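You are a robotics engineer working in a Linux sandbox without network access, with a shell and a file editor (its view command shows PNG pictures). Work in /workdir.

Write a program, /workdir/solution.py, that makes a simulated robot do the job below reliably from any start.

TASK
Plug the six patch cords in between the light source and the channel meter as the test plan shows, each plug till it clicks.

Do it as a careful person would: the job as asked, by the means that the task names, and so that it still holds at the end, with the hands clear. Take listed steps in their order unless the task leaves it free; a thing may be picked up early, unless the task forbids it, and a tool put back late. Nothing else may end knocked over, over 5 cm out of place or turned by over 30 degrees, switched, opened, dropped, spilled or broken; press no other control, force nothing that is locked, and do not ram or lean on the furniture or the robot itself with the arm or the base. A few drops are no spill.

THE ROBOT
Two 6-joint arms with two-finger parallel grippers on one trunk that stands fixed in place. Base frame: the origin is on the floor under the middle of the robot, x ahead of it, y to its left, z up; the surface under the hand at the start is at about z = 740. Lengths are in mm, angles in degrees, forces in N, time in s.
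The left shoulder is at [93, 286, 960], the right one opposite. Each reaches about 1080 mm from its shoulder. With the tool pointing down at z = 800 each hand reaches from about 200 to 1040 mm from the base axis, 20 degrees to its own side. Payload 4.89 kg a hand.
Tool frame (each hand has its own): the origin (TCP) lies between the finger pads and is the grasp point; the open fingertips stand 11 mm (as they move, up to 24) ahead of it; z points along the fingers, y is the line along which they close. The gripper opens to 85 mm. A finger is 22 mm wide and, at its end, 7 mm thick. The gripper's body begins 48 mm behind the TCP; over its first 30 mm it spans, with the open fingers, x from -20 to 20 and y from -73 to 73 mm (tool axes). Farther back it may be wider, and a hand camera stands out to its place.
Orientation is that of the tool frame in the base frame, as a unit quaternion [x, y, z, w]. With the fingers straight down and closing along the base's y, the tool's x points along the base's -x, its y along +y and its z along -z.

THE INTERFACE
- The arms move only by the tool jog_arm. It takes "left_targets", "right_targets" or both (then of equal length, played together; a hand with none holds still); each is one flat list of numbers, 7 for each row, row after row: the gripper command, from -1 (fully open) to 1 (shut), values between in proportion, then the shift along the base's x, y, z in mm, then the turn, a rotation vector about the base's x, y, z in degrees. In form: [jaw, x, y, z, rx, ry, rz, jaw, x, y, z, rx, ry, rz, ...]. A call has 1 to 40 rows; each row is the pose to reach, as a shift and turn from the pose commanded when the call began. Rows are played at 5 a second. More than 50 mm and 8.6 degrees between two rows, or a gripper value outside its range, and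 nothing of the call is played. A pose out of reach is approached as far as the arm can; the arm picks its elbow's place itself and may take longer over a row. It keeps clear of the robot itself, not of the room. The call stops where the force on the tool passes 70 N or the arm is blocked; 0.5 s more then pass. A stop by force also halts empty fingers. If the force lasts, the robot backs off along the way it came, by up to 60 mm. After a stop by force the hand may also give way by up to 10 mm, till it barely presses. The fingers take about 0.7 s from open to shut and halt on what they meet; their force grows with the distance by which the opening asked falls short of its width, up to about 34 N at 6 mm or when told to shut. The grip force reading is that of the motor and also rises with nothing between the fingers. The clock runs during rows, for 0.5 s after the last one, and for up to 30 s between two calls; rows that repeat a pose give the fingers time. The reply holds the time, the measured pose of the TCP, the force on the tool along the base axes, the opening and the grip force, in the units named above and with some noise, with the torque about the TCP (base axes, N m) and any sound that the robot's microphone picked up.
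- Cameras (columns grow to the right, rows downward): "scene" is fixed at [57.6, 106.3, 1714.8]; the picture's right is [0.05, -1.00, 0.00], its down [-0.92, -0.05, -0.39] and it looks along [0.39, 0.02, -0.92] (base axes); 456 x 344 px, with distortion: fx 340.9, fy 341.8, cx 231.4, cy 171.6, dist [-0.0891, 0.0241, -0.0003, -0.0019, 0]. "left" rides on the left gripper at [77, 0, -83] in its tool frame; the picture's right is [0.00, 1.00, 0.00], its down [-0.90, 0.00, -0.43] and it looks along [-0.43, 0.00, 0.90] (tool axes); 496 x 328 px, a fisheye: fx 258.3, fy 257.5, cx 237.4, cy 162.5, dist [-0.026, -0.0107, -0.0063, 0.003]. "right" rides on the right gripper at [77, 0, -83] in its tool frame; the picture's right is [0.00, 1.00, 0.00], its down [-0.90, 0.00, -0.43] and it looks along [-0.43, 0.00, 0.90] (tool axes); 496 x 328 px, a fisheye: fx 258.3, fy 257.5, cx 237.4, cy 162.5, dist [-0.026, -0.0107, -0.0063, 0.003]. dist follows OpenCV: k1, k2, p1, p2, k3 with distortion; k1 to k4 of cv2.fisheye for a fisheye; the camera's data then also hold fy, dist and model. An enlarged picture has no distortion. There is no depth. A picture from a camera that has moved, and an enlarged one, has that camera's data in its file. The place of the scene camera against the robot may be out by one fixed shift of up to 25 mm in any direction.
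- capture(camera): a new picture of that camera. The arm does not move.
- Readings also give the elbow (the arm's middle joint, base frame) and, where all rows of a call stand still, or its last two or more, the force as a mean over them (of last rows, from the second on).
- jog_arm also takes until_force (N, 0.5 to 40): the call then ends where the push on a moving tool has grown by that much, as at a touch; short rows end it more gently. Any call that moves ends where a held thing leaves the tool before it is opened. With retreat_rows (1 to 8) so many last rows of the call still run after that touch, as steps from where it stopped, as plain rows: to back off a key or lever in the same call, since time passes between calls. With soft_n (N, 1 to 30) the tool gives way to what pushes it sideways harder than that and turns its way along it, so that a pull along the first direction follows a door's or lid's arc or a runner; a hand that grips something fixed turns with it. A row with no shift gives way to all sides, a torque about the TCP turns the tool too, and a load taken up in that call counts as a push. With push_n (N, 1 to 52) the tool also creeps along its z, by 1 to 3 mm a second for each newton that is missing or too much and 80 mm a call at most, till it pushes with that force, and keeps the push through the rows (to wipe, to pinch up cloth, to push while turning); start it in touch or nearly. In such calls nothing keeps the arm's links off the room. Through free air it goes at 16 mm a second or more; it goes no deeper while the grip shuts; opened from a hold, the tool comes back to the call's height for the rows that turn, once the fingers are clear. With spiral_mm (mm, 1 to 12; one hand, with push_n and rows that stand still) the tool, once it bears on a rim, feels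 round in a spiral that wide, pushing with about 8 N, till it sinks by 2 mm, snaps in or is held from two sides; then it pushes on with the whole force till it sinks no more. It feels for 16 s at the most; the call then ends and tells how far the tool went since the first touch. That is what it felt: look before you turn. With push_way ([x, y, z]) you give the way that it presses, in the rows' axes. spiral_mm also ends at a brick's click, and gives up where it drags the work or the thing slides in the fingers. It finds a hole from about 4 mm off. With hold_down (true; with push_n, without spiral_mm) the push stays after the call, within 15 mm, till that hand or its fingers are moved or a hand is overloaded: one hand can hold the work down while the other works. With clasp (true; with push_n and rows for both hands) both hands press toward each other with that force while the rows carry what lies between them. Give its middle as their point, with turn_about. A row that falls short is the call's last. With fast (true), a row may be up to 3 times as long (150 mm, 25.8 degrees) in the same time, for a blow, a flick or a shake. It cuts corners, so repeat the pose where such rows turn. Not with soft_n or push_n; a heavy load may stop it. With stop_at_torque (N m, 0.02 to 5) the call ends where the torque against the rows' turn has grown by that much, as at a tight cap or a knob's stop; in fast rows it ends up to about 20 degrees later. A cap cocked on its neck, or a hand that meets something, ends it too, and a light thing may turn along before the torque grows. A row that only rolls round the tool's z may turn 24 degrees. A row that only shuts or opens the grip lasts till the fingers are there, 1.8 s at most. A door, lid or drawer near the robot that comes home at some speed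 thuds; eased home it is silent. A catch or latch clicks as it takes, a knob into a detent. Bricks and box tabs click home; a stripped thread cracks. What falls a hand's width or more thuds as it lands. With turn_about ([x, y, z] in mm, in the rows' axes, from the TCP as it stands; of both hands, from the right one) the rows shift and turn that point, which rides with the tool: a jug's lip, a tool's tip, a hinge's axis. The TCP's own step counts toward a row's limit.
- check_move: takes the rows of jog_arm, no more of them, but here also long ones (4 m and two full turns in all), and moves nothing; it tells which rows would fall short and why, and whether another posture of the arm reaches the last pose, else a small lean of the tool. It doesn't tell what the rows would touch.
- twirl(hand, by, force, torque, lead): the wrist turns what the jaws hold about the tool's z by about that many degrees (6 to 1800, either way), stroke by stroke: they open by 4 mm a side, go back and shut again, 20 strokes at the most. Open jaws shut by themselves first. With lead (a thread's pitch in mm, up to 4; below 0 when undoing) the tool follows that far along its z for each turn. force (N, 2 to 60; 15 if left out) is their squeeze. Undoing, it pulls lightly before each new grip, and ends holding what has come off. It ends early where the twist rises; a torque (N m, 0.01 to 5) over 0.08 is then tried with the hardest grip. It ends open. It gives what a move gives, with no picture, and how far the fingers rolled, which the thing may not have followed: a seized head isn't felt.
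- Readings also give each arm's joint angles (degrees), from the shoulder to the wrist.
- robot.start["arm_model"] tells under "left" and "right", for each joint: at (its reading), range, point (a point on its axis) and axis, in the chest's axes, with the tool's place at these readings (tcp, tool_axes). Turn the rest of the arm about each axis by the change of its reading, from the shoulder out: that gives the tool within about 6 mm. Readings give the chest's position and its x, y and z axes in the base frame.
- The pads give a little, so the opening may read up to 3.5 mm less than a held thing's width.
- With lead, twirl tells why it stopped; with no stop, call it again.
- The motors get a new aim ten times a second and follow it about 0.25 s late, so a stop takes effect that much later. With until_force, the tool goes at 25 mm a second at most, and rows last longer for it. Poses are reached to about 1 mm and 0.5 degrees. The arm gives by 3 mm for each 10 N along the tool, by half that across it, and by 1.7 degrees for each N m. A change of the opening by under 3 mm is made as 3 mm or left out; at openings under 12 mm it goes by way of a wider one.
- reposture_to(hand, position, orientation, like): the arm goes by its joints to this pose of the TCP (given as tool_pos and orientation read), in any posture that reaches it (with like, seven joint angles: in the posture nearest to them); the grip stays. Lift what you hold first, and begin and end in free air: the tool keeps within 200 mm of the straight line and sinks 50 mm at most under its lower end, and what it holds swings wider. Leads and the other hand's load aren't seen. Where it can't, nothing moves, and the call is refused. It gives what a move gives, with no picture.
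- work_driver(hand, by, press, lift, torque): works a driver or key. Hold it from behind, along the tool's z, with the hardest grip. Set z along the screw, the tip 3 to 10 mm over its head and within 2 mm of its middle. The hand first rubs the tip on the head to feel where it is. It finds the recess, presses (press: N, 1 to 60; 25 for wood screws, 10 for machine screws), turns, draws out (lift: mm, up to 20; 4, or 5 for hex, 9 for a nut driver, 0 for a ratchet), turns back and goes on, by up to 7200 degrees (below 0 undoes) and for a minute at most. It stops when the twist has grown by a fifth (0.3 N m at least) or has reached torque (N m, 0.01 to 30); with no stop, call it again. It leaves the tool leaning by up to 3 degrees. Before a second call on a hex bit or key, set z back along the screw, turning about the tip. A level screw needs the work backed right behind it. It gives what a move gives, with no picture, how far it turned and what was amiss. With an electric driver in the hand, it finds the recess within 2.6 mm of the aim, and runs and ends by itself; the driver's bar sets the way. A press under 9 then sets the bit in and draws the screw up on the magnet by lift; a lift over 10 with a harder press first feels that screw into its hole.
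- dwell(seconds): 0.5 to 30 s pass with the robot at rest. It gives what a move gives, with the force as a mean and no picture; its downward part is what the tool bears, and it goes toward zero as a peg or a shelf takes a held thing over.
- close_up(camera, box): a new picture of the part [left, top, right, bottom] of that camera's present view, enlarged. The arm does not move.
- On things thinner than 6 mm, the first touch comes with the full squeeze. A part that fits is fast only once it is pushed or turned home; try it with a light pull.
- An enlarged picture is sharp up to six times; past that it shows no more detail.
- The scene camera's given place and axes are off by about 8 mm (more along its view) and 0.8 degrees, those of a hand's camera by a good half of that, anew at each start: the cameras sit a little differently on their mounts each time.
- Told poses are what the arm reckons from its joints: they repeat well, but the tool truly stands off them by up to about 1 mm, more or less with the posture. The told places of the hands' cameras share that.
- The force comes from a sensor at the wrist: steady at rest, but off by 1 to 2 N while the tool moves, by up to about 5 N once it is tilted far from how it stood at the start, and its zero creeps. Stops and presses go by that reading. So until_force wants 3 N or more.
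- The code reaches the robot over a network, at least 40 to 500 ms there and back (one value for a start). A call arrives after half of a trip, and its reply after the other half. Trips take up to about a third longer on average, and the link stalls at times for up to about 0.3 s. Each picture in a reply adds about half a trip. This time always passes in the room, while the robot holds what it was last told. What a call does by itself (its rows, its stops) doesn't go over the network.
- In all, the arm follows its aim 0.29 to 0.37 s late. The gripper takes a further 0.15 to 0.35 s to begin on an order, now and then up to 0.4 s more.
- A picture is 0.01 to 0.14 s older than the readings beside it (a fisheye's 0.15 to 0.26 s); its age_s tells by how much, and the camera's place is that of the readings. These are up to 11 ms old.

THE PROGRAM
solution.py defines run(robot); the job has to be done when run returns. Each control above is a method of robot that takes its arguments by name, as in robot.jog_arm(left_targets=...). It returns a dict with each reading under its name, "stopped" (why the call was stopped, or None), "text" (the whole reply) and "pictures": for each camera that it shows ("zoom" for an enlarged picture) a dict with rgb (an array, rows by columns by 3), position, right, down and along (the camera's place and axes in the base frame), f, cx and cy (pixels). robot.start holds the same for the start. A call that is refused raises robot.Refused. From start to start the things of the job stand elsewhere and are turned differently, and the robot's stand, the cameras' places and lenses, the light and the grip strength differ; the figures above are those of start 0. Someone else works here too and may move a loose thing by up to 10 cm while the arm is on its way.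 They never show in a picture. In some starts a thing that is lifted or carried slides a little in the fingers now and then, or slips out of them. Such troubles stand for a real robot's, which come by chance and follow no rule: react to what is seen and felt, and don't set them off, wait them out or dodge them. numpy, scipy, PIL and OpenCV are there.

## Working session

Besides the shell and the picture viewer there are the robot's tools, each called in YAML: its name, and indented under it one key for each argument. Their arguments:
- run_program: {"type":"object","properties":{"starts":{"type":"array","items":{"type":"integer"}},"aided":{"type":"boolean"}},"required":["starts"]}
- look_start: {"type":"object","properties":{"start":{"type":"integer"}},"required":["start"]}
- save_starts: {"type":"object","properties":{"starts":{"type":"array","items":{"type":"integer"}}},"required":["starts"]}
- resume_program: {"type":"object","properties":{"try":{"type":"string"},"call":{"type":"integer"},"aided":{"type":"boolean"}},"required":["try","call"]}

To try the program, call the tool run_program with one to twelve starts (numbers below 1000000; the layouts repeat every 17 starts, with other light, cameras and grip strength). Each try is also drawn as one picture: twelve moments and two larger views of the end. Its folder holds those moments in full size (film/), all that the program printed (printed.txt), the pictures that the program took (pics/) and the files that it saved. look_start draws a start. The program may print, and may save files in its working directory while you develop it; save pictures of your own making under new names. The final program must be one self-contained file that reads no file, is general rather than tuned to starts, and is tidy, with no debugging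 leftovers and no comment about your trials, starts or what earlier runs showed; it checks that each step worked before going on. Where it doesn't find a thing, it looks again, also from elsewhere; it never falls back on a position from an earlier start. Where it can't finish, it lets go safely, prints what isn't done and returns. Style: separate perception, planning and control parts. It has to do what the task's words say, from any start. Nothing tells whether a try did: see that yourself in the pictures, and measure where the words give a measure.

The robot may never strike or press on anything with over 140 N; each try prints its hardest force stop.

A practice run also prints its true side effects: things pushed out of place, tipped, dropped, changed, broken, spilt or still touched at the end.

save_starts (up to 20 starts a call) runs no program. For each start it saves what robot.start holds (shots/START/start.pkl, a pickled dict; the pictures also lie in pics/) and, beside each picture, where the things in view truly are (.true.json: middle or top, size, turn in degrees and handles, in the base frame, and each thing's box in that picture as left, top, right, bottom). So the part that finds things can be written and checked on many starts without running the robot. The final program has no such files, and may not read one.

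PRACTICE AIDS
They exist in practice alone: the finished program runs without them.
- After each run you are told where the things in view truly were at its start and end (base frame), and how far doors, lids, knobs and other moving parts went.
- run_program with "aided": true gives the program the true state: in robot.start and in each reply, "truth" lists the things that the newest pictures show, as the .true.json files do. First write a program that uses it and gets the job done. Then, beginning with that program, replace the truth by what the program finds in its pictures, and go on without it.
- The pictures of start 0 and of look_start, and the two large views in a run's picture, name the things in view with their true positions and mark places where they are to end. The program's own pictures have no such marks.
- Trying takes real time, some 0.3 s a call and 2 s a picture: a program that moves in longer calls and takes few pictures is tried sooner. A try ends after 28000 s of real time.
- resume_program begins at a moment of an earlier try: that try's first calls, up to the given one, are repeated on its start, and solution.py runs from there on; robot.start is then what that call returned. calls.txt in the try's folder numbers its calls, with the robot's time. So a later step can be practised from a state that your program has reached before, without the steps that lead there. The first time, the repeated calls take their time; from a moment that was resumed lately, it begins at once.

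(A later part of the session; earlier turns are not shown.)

```bash
cd /workdir && cat src/h_plan.py src/n_look.py
```

```text
# ----------------------------------------------------------------------------------------------
# Planning
# ----------------------------------------------------------------------------------------------
FINGER_REACH, FINGER_HALF_WIDTH = 23.8, 11.0
WORK_OPENING = 22.0
TILTS, MOST_YAW = (15.0, 9.0), 115.0
GRIP_CLEARANCE, COMB_CLEARANCE, SKIM_CLEARANCE, HOVER_CLEARANCE = 0.9, 4.5, 12.4, 60.0
CASE = grid([0, CASE_DEPTH], [-CASE_WIDTH / 2, CASE_WIDTH / 2], [-SOCKET_HEIGHT, CASE_HEIGHT - SOCKET_HEIGHT])
PLUG_HULL = slab([BOOT_END, TIP_LENGTH], BODY_HALF)


def tool_axes(yaw, tilt):
    """Fingers down and leaning `tilt` forward along the heading `yaw`; the camera is behind them."""
    return turn("ZY", [yaw, -tilt]) @ np.diag([-1.0, 1.0, -1.0])


def grip_at(point, yaw, tilt, clearance=GRIP_CLEARANCE):
    """The tool pose that has `point` between the fingers' ends, these `clearance` above the bench."""
    lean = np.radians(tilt)
    z = BENCH_Z + clearance + FINGER_REACH * np.cos(lean) + FINGER_HALF_WIDTH * abs(np.sin(lean))
    return Pose(point - heading(yaw) * (z - point[2]) * np.tan(lean), tool_axes(yaw, tilt)).at_height(z)


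def grip_on(plug, tilt):
    """The grip that an insertion needs: on the body, with the camera on the cord's side."""
    lifted = max(plug.middle[2] - RESTING_Z, 0.0)
    return grip_at(plug.middle, plug.pose.yaw, tilt + np.clip(plug.pose.pitch, -8, 8), GRIP_CLEARANCE + lifted)


@cache
def hand_points(opening):
    """Points that fill the fingers, their links, the gripper's body and the camera, in tool axes."""
    half = opening / 2
    layers = [(FINGER_REACH, 10, FINGER_HALF_WIDTH, half + 7, 4), (10, -15, 12, half + 17, 6),
              (-15, -35, 20, half + 32, 10), (-35, -78, 20, 68, 12), (-78, -160, 45, 60, 15)]
    parts = [grid(span(-x, x, step), span(-y, y, step), span(back, front, step)) for front, back, x, y, step in layers]
    return np.vstack(parts + [grid(span(50, 100, 15), span(-45, 45, 15), span(-110, -65, 15))])


@dataclass
class Scene:
    """What is known of the bench. A socket is a pair: the panel's index and the place in its row."""
    panels: list = field(default_factory=list)
    plan: dict = field(default_factory=dict)
    plugged: set = field(default_factory=set)
    loose: list = field(default_factory=list)
    mistaken: list = field(default_factory=list)
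    chart: Chart = None

    @property
    def middle(self):
        return np.mean([panel.p for panel in self.panels], axis=0)

    def seat(self, socket):
        return self.panels[socket[0]].nudged([0, SOCKET_Y[socket[1]], 0])

    def sockets(self, colour):
        """The cord's two sockets, the left one first."""
        return sorted((s for s in self.plan if self.plan[s] == colour), key=lambda s: -self.seat(s).p[1])

    def waiting(self, colour):
        return [socket for socket in self.sockets(colour) if socket not in self.plugged]

    def cases(self):
        return [panel(CASE) for panel in self.panels]

    def seated(self):
        return [self.seat(socket)(part) for socket in self.plugged for part in (BODY, BOOT)]

    def collides(self, tool, opening, but=None, loose=True):
        """Whether the hand, come down from above to this pose, meets an instrument or a plug."""
        points = tool(hand_points(opening))
        things = [(panel, CASE, 3.0) for panel in self.panels]
        things += [(self.seat(socket), PLUG_HULL, 2.0) for socket in self.plugged]
        things += [(plug.pose, PLUG_HULL, 0.5) for plug in self.loose
                   if loose and (but is None or np.linalg.norm(plug.middle - but.middle) > 8.0)]
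        for pose, corners, margin in things:
            local = level_pose(*pose.p, pose.yaw).inverse(points)
            if np.any(np.all(local < corners.max(axis=0) + margin, axis=1)
                      & np.all(local[:, :2] > corners.min(axis=0)[:2] - margin, axis=1)):
                return True
        return False

    def room(self, points):
        """How far points lie in front of the nearer of the two panels."""
        return np.min([-panel.inverse(points)[..., 0] for panel in self.panels], axis=0)


def insertion_grips(scene, plug, socket):
    """The grips that fit both where the plug lies and at its socket, each with the tool's pose there."""
    if plug.on_edge or abs(plug.pose.yaw) > MOST_YAW:
        return []
    pairs = [(grip, scene.seat(socket) @ plug.pose.inverse @ grip) for grip in (grip_on(plug, tilt) for tilt in TILTS)]
    return [pair for pair in pairs if not scene.collides(pair[0], WORK_OPENING, plug)]


def shifting_grips(scene, plug):
    """Grips from either end, good enough to lay a plug down elsewhere."""
    yaws = sorted((wrap(plug.pose.yaw + back) for back in (0, 180)), key=lambda yaw: abs(yaw) > MOST_YAW)
    clearance = GRIP_CLEARANCE + max(plug.middle[2] - ON_EDGE_Z, 0.0)
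    grips = [grip_at(plug.middle, yaw, tilt, clearance) for yaw in yaws if abs(yaw) <= MOST_YAW for tilt in (0.0, 15.0, -15.0)]
    return [grip for grip in grips if not scene.collides(grip, WORK_OPENING, plug)]


def cord_line(one, other):
    """Roughly how a cord comes to lie between two plug poses: a V whose legs leave them straight."""
    roots = [pose([BOOT_END - 35, 0, 0])[:2] for pose in (one, other)]
    chord = roots[1] - roots[0]
    width = np.linalg.norm(chord) + 1e-6
    back = np.array([-abs(chord[1]), chord[0] * np.sign(chord[1])]) / width
    apex = (roots[0] + roots[1]) / 2 + back * np.sqrt(max((CORD_LENGTH - 90) ** 2 - width ** 2, 0)) / 2
    corners = [one.p[:2], roots[0], apex, roots[1], other.p[:2]]
    return np.vstack([np.linspace(a, b, 30) for a, b in zip(corners, corners[1:])])


def pair_up(scene):
    """The socket for each loose plug, such that the ends of a cord do not cross."""
    tasks = []
    for colour in HUES:
        sockets = scene.waiting(colour)
        plugs = sorted((plug for plug in scene.loose if plug.colour == colour), key=lambda plug: -plug.middle[1])
        if len(plugs) == len(sockets):
            tasks += zip(plugs, sockets)
        elif plugs:
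            tasks.append((plugs[0], min(sockets, key=lambda s: np.linalg.norm(scene.seat(s).p - plugs[0].middle))))
    return tasks


def choose_task(scene, hindrance):
    """The plug and socket to do next: the first of the order that lays the fewest cords over waiting plugs."""
    tasks = pair_up(scene)
    if not tasks:
        return None
    middles = np.array([plug.middle[:2] for plug, _ in tasks])
    partners = [next((j for j, (other, _) in enumerate(tasks) if j != i and other.colour == plug.colour), None)
                for i, (plug, _) in enumerate(tasks)]

    def covering(line):
        return ramp(np.linalg.norm(line[:, None] - middles, axis=-1).min(axis=0), 36.0, 16.0)

    joined, alone, strain = [], [], []
    for (plug, socket), partner in zip(tasks, partners):
        joined.append(covering(cord_line(*(scene.seat(s) for s in scene.sockets(plug.colour)))))
        rest = tasks[partner][0] if partner is not None else plug
        alone.append(covering(cord_line(scene.seat(socket), rest.pose)[:60]))
        strain.append(1.5 * ramp(np.linalg.norm(scene.seat(socket).p - rest.middle), 260.0, 400.0))

    def step_cost(i, left):
        others = [j for j in left if j != i]
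        return alone[i][others].sum() + strain[i] if partners[i] in left else joined[i][others].sum()

    @cache
    def least_cost(left):
        return min((step_cost(i, left) + least_cost(left - {i}) for i in left), default=0.0)

    everything = frozenset(range(len(tasks)))
    costs = [step_cost(i, everything) + least_cost(everything - {i}) + hindrance(*tasks[i]) for i in range(len(tasks))]
    dbg("costs", " ".join(f"{p.colour[:2]}{s[0]}{s[1]}:{c:.2f}" for (p, s), c in zip(tasks, costs)))  #DBG
    return tasks[int(np.argmin(costs))]


def finger_zone(opening, step):
    """The patch of bench, about a plug's middle, onto which the fingers come down."""
    return grid(span(-15, 14, step), span(-opening / 2 - 8.5, opening / 2 + 8.5, step))


def plan_approach(scene, view, clutter, plug, grip):
    """Waypoints (tool pose, opening) down to a grip. Cords that cross the way are pushed aside on the last part."""
    def free(offsets, opening):
        places = np.column_stack([level_pose(*plug.middle, plug.pose.yaw)(offsets)[:, :2],
                                  np.full(len(offsets), plug.pose.yaw)])
        zone = placed(finger_zone(opening, 1.5), places, RESTING_Z + 6.0)
        return view.sample(clutter, zone, outside=1.0).max(axis=1) < 0.5

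    def stop(offset, clearance):
        return grip.shifted(turn("z", plug.pose.yaw) @ offset + UP * (clearance - GRIP_CLEARANCE))

    here = np.zeros(3)
    direct = [(stop(here, HOVER_CLEARANCE), WORK_OPENING), (grip, WORK_OPENING)]
    if free(here[None], WORK_OPENING)[0]:
        return direct
    routes = []
    behind = grid(span(-45, -6, 3), [0], [0])
    for offset in behind[free(behind, WORK_OPENING)][-2:-1]:
        stops = [(offset, HOVER_CLEARANCE), (offset, COMB_CLEARANCE), ([18, 0, 0], COMB_CLEARANCE), (here, COMB_CLEARANCE)]
        routes.append((-0.5 * offset[0], [(stop(*s), WORK_OPENING) for s in stops]))
    around = grid(span(-42, 42, 3), span(-42, 42, 3), [0])
    for offset in around[free(around, 2.0)]:
        stops = [(offset, HOVER_CLEARANCE), (offset, SKIM_CLEARANCE), (here, SKIM_CLEARANCE)]
        routes.append((np.hypot(1.5 * offset[0], offset[1]),
                       [(stop(*s), 0.0) for s in stops] + [(stop(here, SKIM_CLEARANCE), WORK_OPENING)]))
    for _, route in sorted(routes, key=lambda route: route[0])[:60]:
        if not any(scene.collides(tool, opening, plug) for tool, opening in route):
            return route + direct[1:]
    return direct


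def landing_costs(scene, places, but):
    """How ill each (x, y, yaw) suits as a new place for a plug's middle: cords, instruments and edges count."""
    taken = np.max(list(scene.chart.layers.values()), axis=0)
    if but is not None:
        taken = taken * (np.linalg.norm(scene.chart.cells[..., :2] - but.middle[:2], axis=-1) > 18.0)
    crowd = scene.chart.read(taken, placed(grid(span(-30, 30, 3), span(-27, 27, 3)), places, BENCH_Z)).mean(axis=1)
    middles = placed(np.zeros((1, 2)), places, BENCH_Z)[:, 0]
    room = scene.room(middles)
    return (12 * crowd + 4 * ramp(room, 85, 40) + 3 * ramp(room, 150, 260) + 3 * ramp(middles[:, 0], 420, 330)
            + 4 * ramp(np.abs(middles[:, 1] - scene.middle[1]), 300, 360) + 2 * ramp(np.abs(wrap(places[:, 2])), 30, 130))


def plan_landing(scene, plug, grip):
    """A free place nearby to lay a plug down on, facing the instruments as far as the wrist turns."""
    from_front = grip.R[:, 0] @ plug.pose.R[:, 0] > 0
    yaw = np.sign(plug.pose.yaw) * (180.0 - MOST_YAW) if from_front else 0.0
    places = grid(span(-160, 160, 10), span(-160, 160, 10), [yaw]) + [*plug.middle[:2], 0]
    costs = landing_costs(scene, places, plug) + np.linalg.norm(places[:, :2] - plug.middle[:2], axis=1) / 150
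    for socket in set(scene.sockets(plug.colour)) & scene.plugged:
        costs += 5 * ramp(np.linalg.norm(places[:, :2] - scene.seat(socket).p[:2], axis=1), 300, 380)
    landing = level_pose(*places[np.argmin(costs), :2], RESTING_Z, yaw).nudged(-PLUG_MIDDLE)
    # A plug on its edge is rolled past its balance, so that it falls flat as the fingers open.
    return landing.nudged([0, 0, 2.5], [40, 0, 0]) if plug.on_edge else landing


def plan_drags(scene, colour, plug):
    """Ways to draw a plug into the open by its cord, best first: the grip on the cord and the shift."""
    anchors = [scene.seat(s) for s in scene.sockets(colour) if s in scene.plugged]
    if plug is not None:
        places, lengths = scene.chart.trace(colour, plug.pose([BOOT_END - 3, 0, 0]))
        places, lengths = places[lengths < 170], lengths[lengths < 170]
    else:
        ends = anchors + [other.pose for other in scene.loose if other.colour == colour]
        cells = scene.chart.cells[scene.chart.layers[colour] > 0.8]
        if not ends and not len(cells):
            return []
        start = ends[0]([BOOT_END - 3, 0, 0]) if ends else cells[np.argmin(cells[:, 0])]
        places, lengths = scene.chart.trace(colour, start)
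        places, lengths = places[lengths > 120] + [0, 0, 180], CORD_LENGTH - lengths[lengths > 120]
    others = np.max([layer for name, layer in scene.chart.layers.items() if name != colour], axis=0)
    crossed = scene.chart.read(others, placed(grid(span(-14, 14, 1.5), span(-12, 12, 1.5)), places, BENCH_Z))
    pulls = grid(np.arange(-180, 180, 15), [40, 60, 80, 100, 125, 150])
    shifts = np.array([heading(yaw) * length for yaw, length in pulls])
    drags = []
    for place, length, crossing in zip(places, lengths, crossed.max(axis=1, initial=0.0)):
        point = np.append(place[:2], BENCH_Z + 1.5)
        yaw = (place[2] + 90) % 180 - 90
        grips = [grip_at(point, yaw, tilt, -1.0) for tilt in (0.0, 10.0)]
        grip = next((grip for grip in grips if not scene.collides(grip, 14.0)), None)
        if grip is None:
            continue
        # The plug follows the fingers on a leash, and turns toward them as it goes.
        middle = plug.middle if plug is not None else point - heading(place[2]) * length
        leash = middle - (point + shifts)
        distance = np.linalg.norm(leash[:, :2], axis=1)
        ends = point + shifts + leash * np.minimum((length + 27) / distance, 1.0)[:, None]
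        costs = landing_costs(scene, np.column_stack([ends[:, :2], np.degrees(np.arctan2(leash[:, 1], leash[:, 0]))]), plug)
        costs += 3 * ramp(distance - length - 27, 35, 0) + 3 * ramp(np.abs(wrap(pulls[:, 0] - place[2])), 50, 120)
        costs += 9 * (scene.room(point + shifts) < 75) + 9 * (scene.room(point + shifts) > 290)
        for anchor in anchors:
            costs += 9 * (np.linalg.norm(point + shifts - anchor([BOOT_END, 0, 0]), axis=1) > CORD_LENGTH - length - 50)
        best = np.argmin(costs + pulls[:, 1] / 200)
        drags.append((costs[best] + pulls[best, 1] / 200 + 4 * crossing + length / 80, grip, shifts[best]))
    return [(grip, shift) for _, grip, shift in sorted(drags, key=lambda drag: drag[0])]


# ----------------------------------------------------------------------------------------------
# Control: looking round
# ----------------------------------------------------------------------------------------------
BENCH_MIDDLE = np.array([590.0, 30.0, SOCKET_Z])
SOCKET_ROW = grid([-8, 8], [-112, 112], [-15, 30])
AROUND_PLUG = grid([-55, 25], [-20, 20], [0])


def find_panels(arm):
    """Where the two socket rows are, the left one first."""
    for ahead, yaw, dip, distance in [(0, 0, 48, 400), (0, 0, 35, 400), (80, 12, 42, 420), (-60, -12, 55, 420)]:
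        middle = BENCH_MIDDLE + [ahead, 0, 0]
        arm.travel(arm.viewpoint(middle, yaw, dip, distance, 5), FULL_OPENING)
        views = [arm.look(middle + grid([-130, 130], [y - 140, y + 140], [0])) for y in (-260, 0, 260)]
        rows = find_rows(views, middle, (150, 320), span(-18, 18, 1.5), 2)
        dbg("rows", *[a for pose, scores in rows for a in (pose.p, pose.yaw, scores)])  #DBG
        if all(np.median(scores) > 0.15 for _, scores in rows):
            return sorted((pose for pose, _ in rows), key=lambda pose: -pose.p[1])
    raise Setback("the two instruments were not found")


def study_panel(arm, panel):
    """Calibrate the arm's camera on a panel. Returns the panel's exact pose and its labels."""
    views = []
    for yaw, dip, distance in [(0, 62, 230), (35, 45, 230), (20, 28, 240), (-20, 28, 240), (-35, 45, 230), (0, 40, 200)]:
        pose = arm.viewpoint(panel.p, panel.yaw + yaw, dip, distance, 4)
        if views:
            require(arm.move(pose, rest=1) or not arm.stopped, "the arm was stopped on its way")
        else:
            arm.travel(pose, FULL_OPENING)
        views.append(arm.look(panel(SOCKET_ROW)))
    found = calibrate(views, panel)
    require(found is not None, "the camera could not be calibrated")
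    arm.mount, panel = found
    last = View(views[-1].picture, arm.mount)
    panel, share = refine_panel([last], panel, [0.5, 0.5, 0, 0, 0, 0.2], reaches=(1.0,))
    dbg("cal", arm.side, arm.mount.p, euler(arm.mount), panel.p, panel.yaw, share)  #DBG
    require(share > 0.4, "the instrument has moved")
    return panel, read_labels(last, panel)


def read_card(arm, middle, labels):
    centre = middle + CARD_PLACE + [20, 0, 35]
    for aside, dip, distance in [(0, 28, 440), (0, 35, 520), (-80, 22, 460), (80, 22, 460)]:
        arm.travel(arm.viewpoint(centre + [0, aside, 0], 0, dip, distance, 10), FULL_OPENING)
        plan = read_plan(arm.look(centre + grid([0], [aside - 240, aside + 240], [-130, 130])), middle, labels)
        if plan:
            return plan
    raise Setback("the test plan could not be read")


def locate_panel(arm, scene, index, hiding=()):
    """Measure a panel anew from where the arm is. Returns how far it has moved."""
    old = scene.panels[index]
    hiding = [*hiding, *scene.seated()]
    slack = [3, 3, 0, 0, 0, 2]
    view = arm.look(old(grid([-8, 8], [-108, 108], [-14, 14])))
    near, _ = find_rows([view], old.p, (8, 8), old.yaw + span(-4, 4, 1))[0]
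    panel, share = max((refine_panel([view], guess, slack, hiding) for guess in (old, near)), key=lambda fit: fit[1])
    if share < 0.4 or not row_ends(view, panel):
        view = arm.look(old(grid([-110, 110], [-220, 220], [0])))
        far, _ = find_rows([view], old.p, (110, 110), old.yaw + span(-30, 30, 1.5))[0]
        panel, share = refine_panel([arm.look(far(SOCKET_ROW))], far, slack)
    dbg("panel", index, (old.inverse @ panel).p, panel.yaw - old.yaw, share)  #DBG
    require(share > 0.3, "an instrument is not where it was")
    scene.panels[index] = panel
    return np.linalg.norm(panel(SOCKET_ROW) - old(SOCKET_ROW), axis=1).max()


def look_over_bench(arm, scene):
    """Find the loose plugs and chart the cords."""
    middle = np.array([scene.middle[0] - 105, scene.middle[1], BENCH_Z])
    views, masks = [], []
    for y in np.array([250, 0, -250]) * (1 if arm.pose.p[1] > middle[1] else -1):
        arm.travel(arm.viewpoint(middle + [0, y, 0], 0, 84, 520, 14), FULL_OPENING)
        views.append(arm.look(middle + grid([-215, 215], [y - 200, y + 200], [0]), 0))
        masks.append(views[-1].clear_of(scene.cases() + scene.seated(), 2))
    scene.chart = Chart(views, masks, middle[:2] - [215, 450], middle[:2] + [215, 450])
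    scene.loose = []
    for colour in HUES:
        found = []
        for view, mask in zip(views, masks):
            for plug in find_plugs(view, colour, mask):
                zone = plug.pose(PLUG_MIDDLE + np.pad(finger_zone(WORK_OPENING, 1.5), ((0, 0), (0, 1))))
                plug.clutter = float(ramp(view.sample(clutter_layer(view, plug, mask, 3.0), zone).mean(), 0.0, 0.04))
                found.append(plug)
        found = [plug for plug in distinct(found) if plug.score > 0.8 or plug.score > 0.45 and not any(
            other.colour == colour and np.linalg.norm(other.middle - plug.middle) < 15 for other in scene.mistaken)]
        scene.loose += found[:len(scene.waiting(colour))]
    dbg("overview", " ".join(f"{p.colour[:2]}{p.score:.2f}/{p.clutter:.1f}({p.middle[0]:.0f},{p.middle[1]:.0f},{p.pose.yaw:.0f})" for p in scene.loose))  #DBG


def look_at_plug(arm, scene, plug):
    """A close view from above, and the plug's exact pose in it."""
    arm.travel(arm.viewpoint(plug.middle, 0, 84, 240, 14), WORK_OPENING)
    view = arm.look(plug.middle + grid([-65, 65], [-65, 65], [0]))
    near = [other for other in find_plugs(view, plug.colour, view.clear_of(scene.cases() + scene.seated(), 2))
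            if np.linalg.norm(other.middle - plug.middle) < 20]
    seen = max((measure_lying(view, guess) for guess in [plug, *near[:1]]), key=lambda fit: fit.score)
    dbg("above", seen.middle, euler(seen.pose), seen.score, [round(p.score, 2) for p in near])  #DBG
    if seen.score < 0.35:
        scene.mistaken.append(plug)
        raise Setback("no plug is seen there")
    scene.loose = [seen if other is plug else other for other in scene.loose]
    return view, seen


def look_from_behind(arm, above, plug):
    """A second view tells whether the plug lies flat on the bench or rests on something."""
    behind = arm.look(plug.pose(AROUND_PLUG))
    if plug.on_edge:
        return plug
    flat, share = refine_plug([behind], plug.colour, plug.pose, [5, 5, 0, 0, 0, 10])
    guesses = [plug.pose.nudged([0, 0, rise], [0, pitch, 0], PLUG_MIDDLE) for rise, pitch in ((0, 0), (3, 8), (3, -8), (6, 0))]
    free, both = best_fit([above, behind], plug.colour, guesses, [3, 3, 3, 10, 10, 10])
    dbg("behind", (plug.pose.inverse @ flat).p, share, "both", free(PLUG_MIDDLE) - plug.middle, euler(free), both)  #DBG
    require(both > 0.35, "the plug has moved")
    lies_flat = abs(free(PLUG_MIDDLE)[2] - RESTING_Z) < 1.3 and abs(free.pitch) < 3.0
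    return replace(plug, pose=flat if lies_flat else free)


def look_at_seat(arm, scene, socket):
    """How far the right plug stands out of a socket; None if it is not in it."""
    seat = scene.seat(socket)
    return measure_gap(arm.look(seat(grid([-52, 4], [-12, 12], [-5, 5]))), scene.plan[socket], seat)
```

```bash
cd /workdir && cat src/b_view.py src/d_plugs.py
```

```text
# ----------------------------------------------------------------------------------------------
# Perception: pictures
# ----------------------------------------------------------------------------------------------
def ramp(value, low, high):
    return np.clip((value - low) / (high - low), 0.0, 1.0)


class View:
    """A picture with its camera. `mount` is the camera's true pose in the pose that is told."""

    def __init__(self, picture, mount=IDENTITY):
        self.picture = picture
        axes = np.array([picture["right"], picture["down"], picture["along"]], float).T
        self.told = Pose(np.array(picture["position"], float), Rotation.from_matrix(axes).as_matrix())
        self.pose = self.told @ mount
        self.size = np.array(picture["rgb"].shape[1::-1])
        self.focal = np.array([picture["f"], picture.get("fy", picture["f"])], float)
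        self.centre = np.array([picture["cx"], picture["cy"]], float)
        self.colours = {}

    def pixels(self, local):
        """Pixels of points that are given in the camera's axes."""
        if self.picture.get("model") == "fisheye":
            radius = np.hypot(local[..., 0], local[..., 1]) + 1e-9
            angle = np.arctan2(radius, local[..., 2])
            bent = angle * np.polyval([*np.asarray(self.picture["dist"])[3::-1], 1.0], angle ** 2)
            return local[..., :2] * (bent / radius)[..., None] * self.focal + self.centre
        return local[..., :2] / np.maximum(local[..., 2:], 1e-3) * self.focal + self.centre

    def project(self, points):
        return self.pixels(self.pose.inverse(points))

    def on_level(self, pixels, z):
        """Where the rays of an enlarged picture's pixels meet the height z."""
        flat = (np.asarray(pixels, float) - self.centre) / self.focal
        rays = np.concatenate([flat, np.ones_like(flat[..., :1])], -1) @ self.pose.R.T
        return self.pose.p + rays * (z - self.pose.p[2]) / rays[..., 2:]

    def shows(self, pixels, margin=0):
        return np.all((pixels >= margin) & (pixels <= self.size - 1 - margin), axis=-1)

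    def clear_of(self, solids, margin=0):
        """A layer that is 0 where the convex solids (given by their corners) are seen, and 1 elsewhere."""
        mask = np.ones(self.size[::-1], np.uint8)
        for solid in solids:
            if np.all(self.pose.inverse(solid)[:, 2] > 20):
                cv2.fillConvexPoly(mask, cv2.convexHull(np.rint(self.project(solid)).astype(np.int32)), 0)
        return cv2.erode(mask, np.ones((2 * margin + 1, 2 * margin + 1), np.uint8)).astype(np.float32)

    def mm_per_pixel(self, point):
        return self.pose.inverse(point)[..., 2] / self.focal[0]

    @staticmethod
    def read(layer, pixels, outside=0.0):
        return ndimage.map_coordinates(layer, [pixels[..., 1], pixels[..., 0]], order=1, cval=outside)

    def sample(self, layer, points, outside=0.0):
        return self.read(layer, self.project(points), outside)

    @cached_property
    def rgb(self):
        return cv2.GaussianBlur(np.asarray(self.picture["rgb"], np.float32) / 255, (0, 0), 0.8)

    @cached_property
    def hsv(self):
        return np.moveaxis(cv2.cvtColor(self.rgb, cv2.COLOR_RGB2HSV), -1, 0)

    @cached_property
    def grey(self):
        return self.rgb.mean(axis=2)

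    @cached_property
    def whiteness(self):
        return self.rgb.min(axis=2)

    @cached_property
    def pale(self):
        """Rises from the bench to a plug's white and cream parts."""
        return (self.whiteness + self.rgb[..., :2].min(axis=2)) / 2

    @cached_property
    def light(self):
        """How surely each pixel is white or cream, from 0 to 1."""
        bench = np.percentile(self.pale, 35)
        return ramp(self.pale, bench + 0.08, bench + 0.25) * ramp(self.hsv[1], 0.45, 0.32)

    @cached_property
    def teal(self):
        return self.rgb[..., 1] - self.rgb[..., 0]

    @cached_property
    def bezel(self):
        hue, saturation, _ = self.hsv
        return ramp(np.abs(hue - HUES["aqua"]), 24, 12) * ramp(saturation, 0.15, 0.4)

    def tint(self, name):
        """The saturation of all that has roughly a cord's hue, in light and shade alike."""
        if ("tint", name) not in self.colours:
            hue, _, value = self.hsv
            near = ramp(np.abs(wrap(hue - HUES[name])), 55, 40)
            self.colours["tint", name] = near * (value - self.whiteness) / (value + 0.08)
        return self.colours["tint", name]

    def colour(self, name):
        """How surely each pixel has a cord's colour, from 0 to 1."""
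        if name not in self.colours:
            hue, saturation, value = self.hsv
            if name in ("orange", "yellow"):
                # Where red is clipped, orange drifts toward yellow; yellow clips in green as well.
                border = 37 + 9 * ramp(value, 0.96, 0.995) * ramp(self.rgb[..., 1], 0.88, 0.8)
                hue = wrap(hue)
                near = (ramp(hue, 0, 10) * ramp(hue - border, 2, -2) if name == "orange"
                        else ramp(hue, 80, 66) * ramp(hue - border, -2, 2))
            else:
                width = {"green": 30, "aqua": 20, "blue": 20, "violet": 35}[name]
                near = ramp(np.abs(hue - HUES[name]), width, width - 8)
            least = {"orange": 0.38, "yellow": 0.3, "blue": 0.33}.get(name, 0.22)
            self.colours[name] = (near * ramp(saturation, least, least + 0.13) * ramp(value, 0.1, 0.2))
        return self.colours[name]


@dataclass
class Edges:
    """Edge points seen in one view: each model point belongs on the line through `pixels` across `normals`."""
    view: View
    points: np.ndarray
    pixels: np.ndarray
    normals: np.ndarray
    mm_per_pixel: np.ndarray
    sought: int

    def misfit(self, pose, mount=None):
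        camera = self.view.pose if mount is None else self.view.told @ mount
        seen = self.view.pixels((camera.inverse @ pose)(self.points))
        return np.sum((seen - self.pixels) * self.normals, axis=1) * self.mm_per_pixel


def find_edges(view, layer, pose, points, along, outward, reach, contrast):
    """Look from model edge points, across the edge, for the steepest fall of a layer toward the outside."""
    at = view.project(pose(points))
    tangent = view.project(pose(points + 0.1 * along)) - at
    normals = tangent[:, ::-1] * [1, -1] / (np.linalg.norm(tangent, axis=1, keepdims=True) + 1e-9)
    normals *= np.sign(np.sum((view.project(pose(points + 0.1 * outward)) - at) * normals, axis=1))[:, None]
    scale = view.mm_per_pixel(pose(points))
    if not len(points):
        return Edges(view, points, at, normals, scale, 0)
    count = int(np.ceil(2 * max(reach / np.median(scale), 1.5))) + 3
    steps = np.arange(-count, count + 1) * 0.5
    lines = at[:, None] + steps[:, None] * normals[:, None]
    side = normals[:, None, ::-1] * [1, -1]
    profile = sum(view.read(layer, lines + k * side, np.nan) for k in (-1.5, 0, 1.5)) / 3
    fall = np.nan_to_num(profile[:, :-4] - profile[:, 4:])
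    best = 1 + np.argmax(fall[:, 1:-1], axis=1)
    before, peak, after = (fall[np.arange(len(fall)), best + k] for k in (-1, 0, 1))
    good = (peak > contrast) & (peak >= before) & (peak >= after) & view.shows(at, 3)
    offset = steps[best + 2] + 0.25 * (before - after) / np.minimum(before - 2 * peak + after, -1e-6)
    return Edges(view, points[good], (at + offset[:, None] * normals)[good], normals[good], scale[good], len(points))


def fit_pose(pose, edges, slack, softness, pivot=(0, 0, 0)):
    """Move a pose onto the edges. `slack` is how far each of its six coordinates may be off (0: fixed)."""
    slack = np.asarray(slack, float)
    free = slack > 0

    def moved(values):
        step = np.zeros(6)
        step[free] = values
        return pose.nudged(step[:3], step[3:], pivot)

    def residuals(values):
        trial = moved(values)
        misfit = np.concatenate([e.misfit(trial) for e in edges])
        return np.concatenate([damped(misfit / softness), values / slack[free]])

    return moved(least_squares(residuals, np.zeros(free.sum()), max_nfev=30).x)


def damped(residuals):
    """Residuals whose squares follow the Cauchy loss, so that stray edges count little."""
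    return np.sign(residuals) * np.sqrt(np.log1p(residuals ** 2))


def agreement(edges, pose):
    """The share of the edge points sought that were found where the pose has them."""
    found = sum(np.sum(np.abs(e.misfit(pose)) < np.maximum(0.3, 0.8 * e.mm_per_pixel)) for e in edges)
    return float(found / max(sum(e.sought for e in edges), 1))


# ----------------------------------------------------------------------------------------------
# Perception: plugs
# ----------------------------------------------------------------------------------------------
def slab(xs, half):
    return grid(xs, [-half[0], half[0]], [-half[1], half[1]])


def hoop(x, radius):
    angles = np.linspace(0, 2 * np.pi, 16, endpoint=False)
    return np.stack([np.full(16, x), radius * np.cos(angles), radius * np.sin(angles)], axis=1)


BODY = np.vstack([slab([0, 1.8 - BODY_LENGTH], BODY_HALF), slab([-BODY_LENGTH], (5.5, 4.2))])
TIPS = np.vstack([slab([0, TIP_LENGTH - 1.4], TIP_HALF), slab([TIP_LENGTH], (4.8, 1.6))])
BOOT = np.vstack([hoop(-BODY_LENGTH, 3.5), hoop(-31.0, 3.3), hoop(BOOT_END, 2.05)])


@dataclass(eq=False)
class Plug:
    colour: str
    pose: Pose
    score: float
    clutter: float = 0.0

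    @property
    def middle(self):
        return self.pose(PLUG_MIDDLE)

    @property
    def on_edge(self):
        return abs(self.pose.R[2, 1]) > 0.7


def silhouette(view, pose, part):
    """Points on the outline of a convex part as the view sees it, with the directions along and out of it."""
    corners = part[cv2.convexHull(view.project(pose(part)).astype(np.float32), returnPoints=False).ravel()]
    points, along = [], []
    for a, b in zip(corners, np.roll(corners, -1, axis=0)):
        length = np.linalg.norm(b - a)
        count = max(1, int(length / 1.2))
        points += [a + (b - a) * (k + 0.5) / count for k in range(count)]
        along += [(b - a) / length] * count
    points = np.array(points)
    return points, np.array(along), points - part.mean(axis=0)


def plug_edges(view, colour, pose, reach, held):
    """The plug's outline in a view. A held plug is mirrored in the pads, so its sides are left out."""
    points, along, outward = silhouette(view, pose, BODY)
    sure = np.abs(along[:, 1]) > (0.9 if held else -1.0)
    edges = [find_edges(view, view.tint(colour), pose, points[sure], along[sure], outward[sure], reach, 0.06)]
    off_body = view.clear_of([pose(BODY)], 3)
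    for part in (TIPS, BOOT):
        points, along, outward = silhouette(view, pose, part)
        sure = view.sample(off_body, pose(points)) > 0.99
        edges.append(find_edges(view, view.pale, pose, points[sure], along[sure], outward[sure], reach, 0.05))
    return edges


def refine_plug(views, colour, pose, slack, held=False, reaches=(2.5, 1.2, 0.6)):
    """Fit a plug's pose to its outline; returns it with the share of the outline that agrees."""
    for reach in reaches:
        edges = [e for view in views for e in plug_edges(view, colour, pose, reach, held)]
        pose = fit_pose(pose, edges, slack, reach / 4, PLUG_MIDDLE)
    return pose, agreement(edges, pose)


def best_fit(views, colour, guesses, slack, held=False):
    return max((refine_plug(views, colour, guess, slack, held) for guess in guesses), key=lambda fit: fit[1])


def plug_scores(view, colour, places):
    """How much a plug of that colour seems to lie at each (x, y, yaw) of its middle."""
    def mean(layer, xs, ys):
        return view.sample(layer, placed(grid(xs, ys) - PLUG_MIDDLE[:2], places, RESTING_Z)).mean(axis=1)

    own, light = view.colour(colour), view.light
    body = mean(own, [-24, -17, -10, -3], [-4, 0, 4]) - mean(own, [-23, -13, -3], [-12, 12]) - mean(own, [5], [-4, 4])
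    tips = mean(light, [5, 8], [-4, -2, 2, 4]) - mean(light, [15], [-3, 3])
    boot = mean(light, [-32, -36, -40], [0]) - mean(light, [-33, -39], [-5.5, 5.5])
    return 0.5 * body + 0.25 * tips + 0.25 * boot


def find_plugs(view, colour, shown):
    """The plugs of one colour that lie on the bench, in the part of the view that `shown` marks."""
    scale = view.mm_per_pixel(view.on_level(view.size / 2, BENCH_Z))
    density = cv2.GaussianBlur((view.colour(colour) * shown).astype(np.float32), (0, 0), 3.5 / scale)
    peaks = np.argwhere((density > 0.55) & (density == ndimage.maximum_filter(density, int(16 / scale))))
    plugs = []
    for row, column in sorted(peaks, key=lambda peak: -density[tuple(peak)])[:10]:
        best = np.append(view.on_level([column, row], RESTING_Z)[:2], 0.0)
        for shifts, turns in ((span(-12.5, 12.5, 2.5), np.arange(-180, 180, 10)), (span(-2.4, 2.4, 0.8), span(-8, 8, 2))):
            places = best + grid(shifts, shifts, turns)
            scores = plug_scores(view, colour, places)
            best = places[scores >= scores.max() - 0.01]
            best = best[np.argmin(np.linalg.norm(best - best.mean(axis=0), axis=1))]
        pose = level_pose(*best[:2], RESTING_Z, best[2]).nudged(-PLUG_MIDDLE)
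        plugs.append(Plug(colour, pose, float(scores.max())))
    return distinct(plugs)


def distinct(plugs):
    """The plugs, best first, without second sightings."""
    kept = []
    for plug in sorted(plugs, key=lambda plug: -plug.score):
        if all(plug.colour != k.colour or np.linalg.norm(plug.middle - k.middle) > 11.0 for k in kept):
            kept.append(plug)
    return kept


def measure_lying(view, plug):
    """The plug's exact pose from a close view, be it flat or on its edge; its score is the agreement."""
    flat = refine_plug([view], plug.colour, plug.pose, [5, 5, 0, 0, 0, 10])
    rolled = plug.pose.nudged(twist=[90, 0, 0]).at_height(ON_EDGE_Z)
    on_edge = refine_plug([view], plug.colour, rolled, [5, 0, 5, 0, 10, 0])
    return Plug(plug.colour, *max(flat, on_edge, key=lambda fit: fit[1]))


def measure_gap(view, colour, seat):
    """How far a plug stands out of its seat, or None where no plug of that colour is in it."""
    guesses = [seat.nudged([-gap, 0, 0]) for gap in (0.0, 3.5, 7.0, 10.0)]
    pose, share = best_fit([view], colour, guesses, [3, 1, 0, 0, 0, 1])
    top = view.sample(view.tint(colour), pose(grid(span(-23, -3, 4), [-4, 0, 4], [BODY_HALF[1]])))
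    dbg("gap", colour, (seat.inverse @ pose).p, share, np.mean(top > 0.15))  #DBG
    return -(seat.inverse @ pose).p[0] if share > 0.35 and np.mean(top > 0.15) > 0.5 else None


def clutter_layer(view, plug, shown, margin):
    """Where cords and other plugs are seen, leaving out the plug itself and the root of its cord."""
    own = [plug.pose(BODY), plug.pose(slab([BOOT_END - 30, BOOT_END], (6, 3)))]
    outside = view.clear_of(own, int(np.ceil(margin / view.mm_per_pixel(plug.middle))))
    layer = np.max([view.colour(name) * (outside if name == plug.colour else 1) for name in HUES], axis=0)
    return cv2.morphologyEx((layer * shown).astype(np.float32), cv2.MORPH_OPEN,
                            np.ones((max(2, int(1.3 / view.mm_per_pixel(plug.middle))),) * 2, np.uint8))


def cord_over(view, colour, pose):
    """The share of a plug's top that a cord of another colour hides."""
    top = pose(grid(span(-25, 0, 1), span(-6, 6, 1), [BODY_HALF[1]]))
    others = [name for name in HUES if abs(wrap(HUES[name] - HUES[colour])) > 40]
    return float(np.mean(np.max([view.sample(view.colour(name), top) for name in others], axis=0) > 0.5))


class Chart:
    """The cords' colours over a part of the bench, as seen from above in one or more views."""
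    STEP = 1.5

    def __init__(self, views, shown, low, high):
        self.low = np.asarray(low, float)
        axes = [np.arange(a, b, self.STEP) for a, b in zip(low, high)]
        self.cells = grid(*axes, [BENCH_Z + 2.0]).reshape(len(axes[0]), len(axes[1]), 3)
        aside = [np.where(view.shows(view.project(self.cells), 2),
                          np.linalg.norm(self.cells - view.pose.p, axis=-1), np.inf) for view in views]
        nearest = np.argmin(aside, axis=0)
        self.layers = {name: np.choose(nearest, [view.sample(view.colour(name) * mask, self.cells)
                                                 for view, mask in zip(views, shown)]) for name in HUES}

    def read(self, layer, points):
        index = (np.asarray(points)[..., :2] - self.low) / self.STEP
        return ndimage.map_coordinates(layer, np.moveaxis(index, -1, 0), order=1)

    def trace(self, colour, start):
        """Places (x, y, yaw away from `start`) on a cord where it runs straight, and how far along each lies."""
        cord = self.layers[colour] > 0.4
        bridged = cv2.dilate(cord.astype(np.uint8), cv2.getStructuringElement(cv2.MORPH_ELLIPSE, (7, 7))) > 0
        along = np.where(np.linalg.norm(self.cells[..., :2] - start[:2], axis=-1) < 5.0, 0.0, np.inf)
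        reached = along == 0
        for count in range(1, int(CORD_LENGTH / self.STEP)):
            front = ndimage.binary_dilation(reached, np.ones((3, 3)) if count % 2 else None) & bridged & ~reached
            if not front.any():
                break
            along[front] = count * self.STEP
            reached |= front
        points, along = self.cells[cord & reached][:, :2], along[cord & reached]
        places, distances = [], []
        for distance in np.arange(12.0, along.max(initial=0.0), 6.0):
            near = np.abs(along - distance) < 9.0
            if near.sum() >= 10:
                middle = points[near].mean(axis=0)
                _, spread, axes = np.linalg.svd(points[near] - middle, full_matrices=False)
                way = axes[0] * np.sign(((points[near] - middle) @ axes[0]) @ along[near])
                if spread[1] / np.sqrt(near.sum()) < 1.6:
                    places.append([*middle, np.degrees(np.arctan2(way[1], way[0]))])
                    distances.append(distance)
        return np.reshape(places, (-1, 3)), np.array(distances)
```

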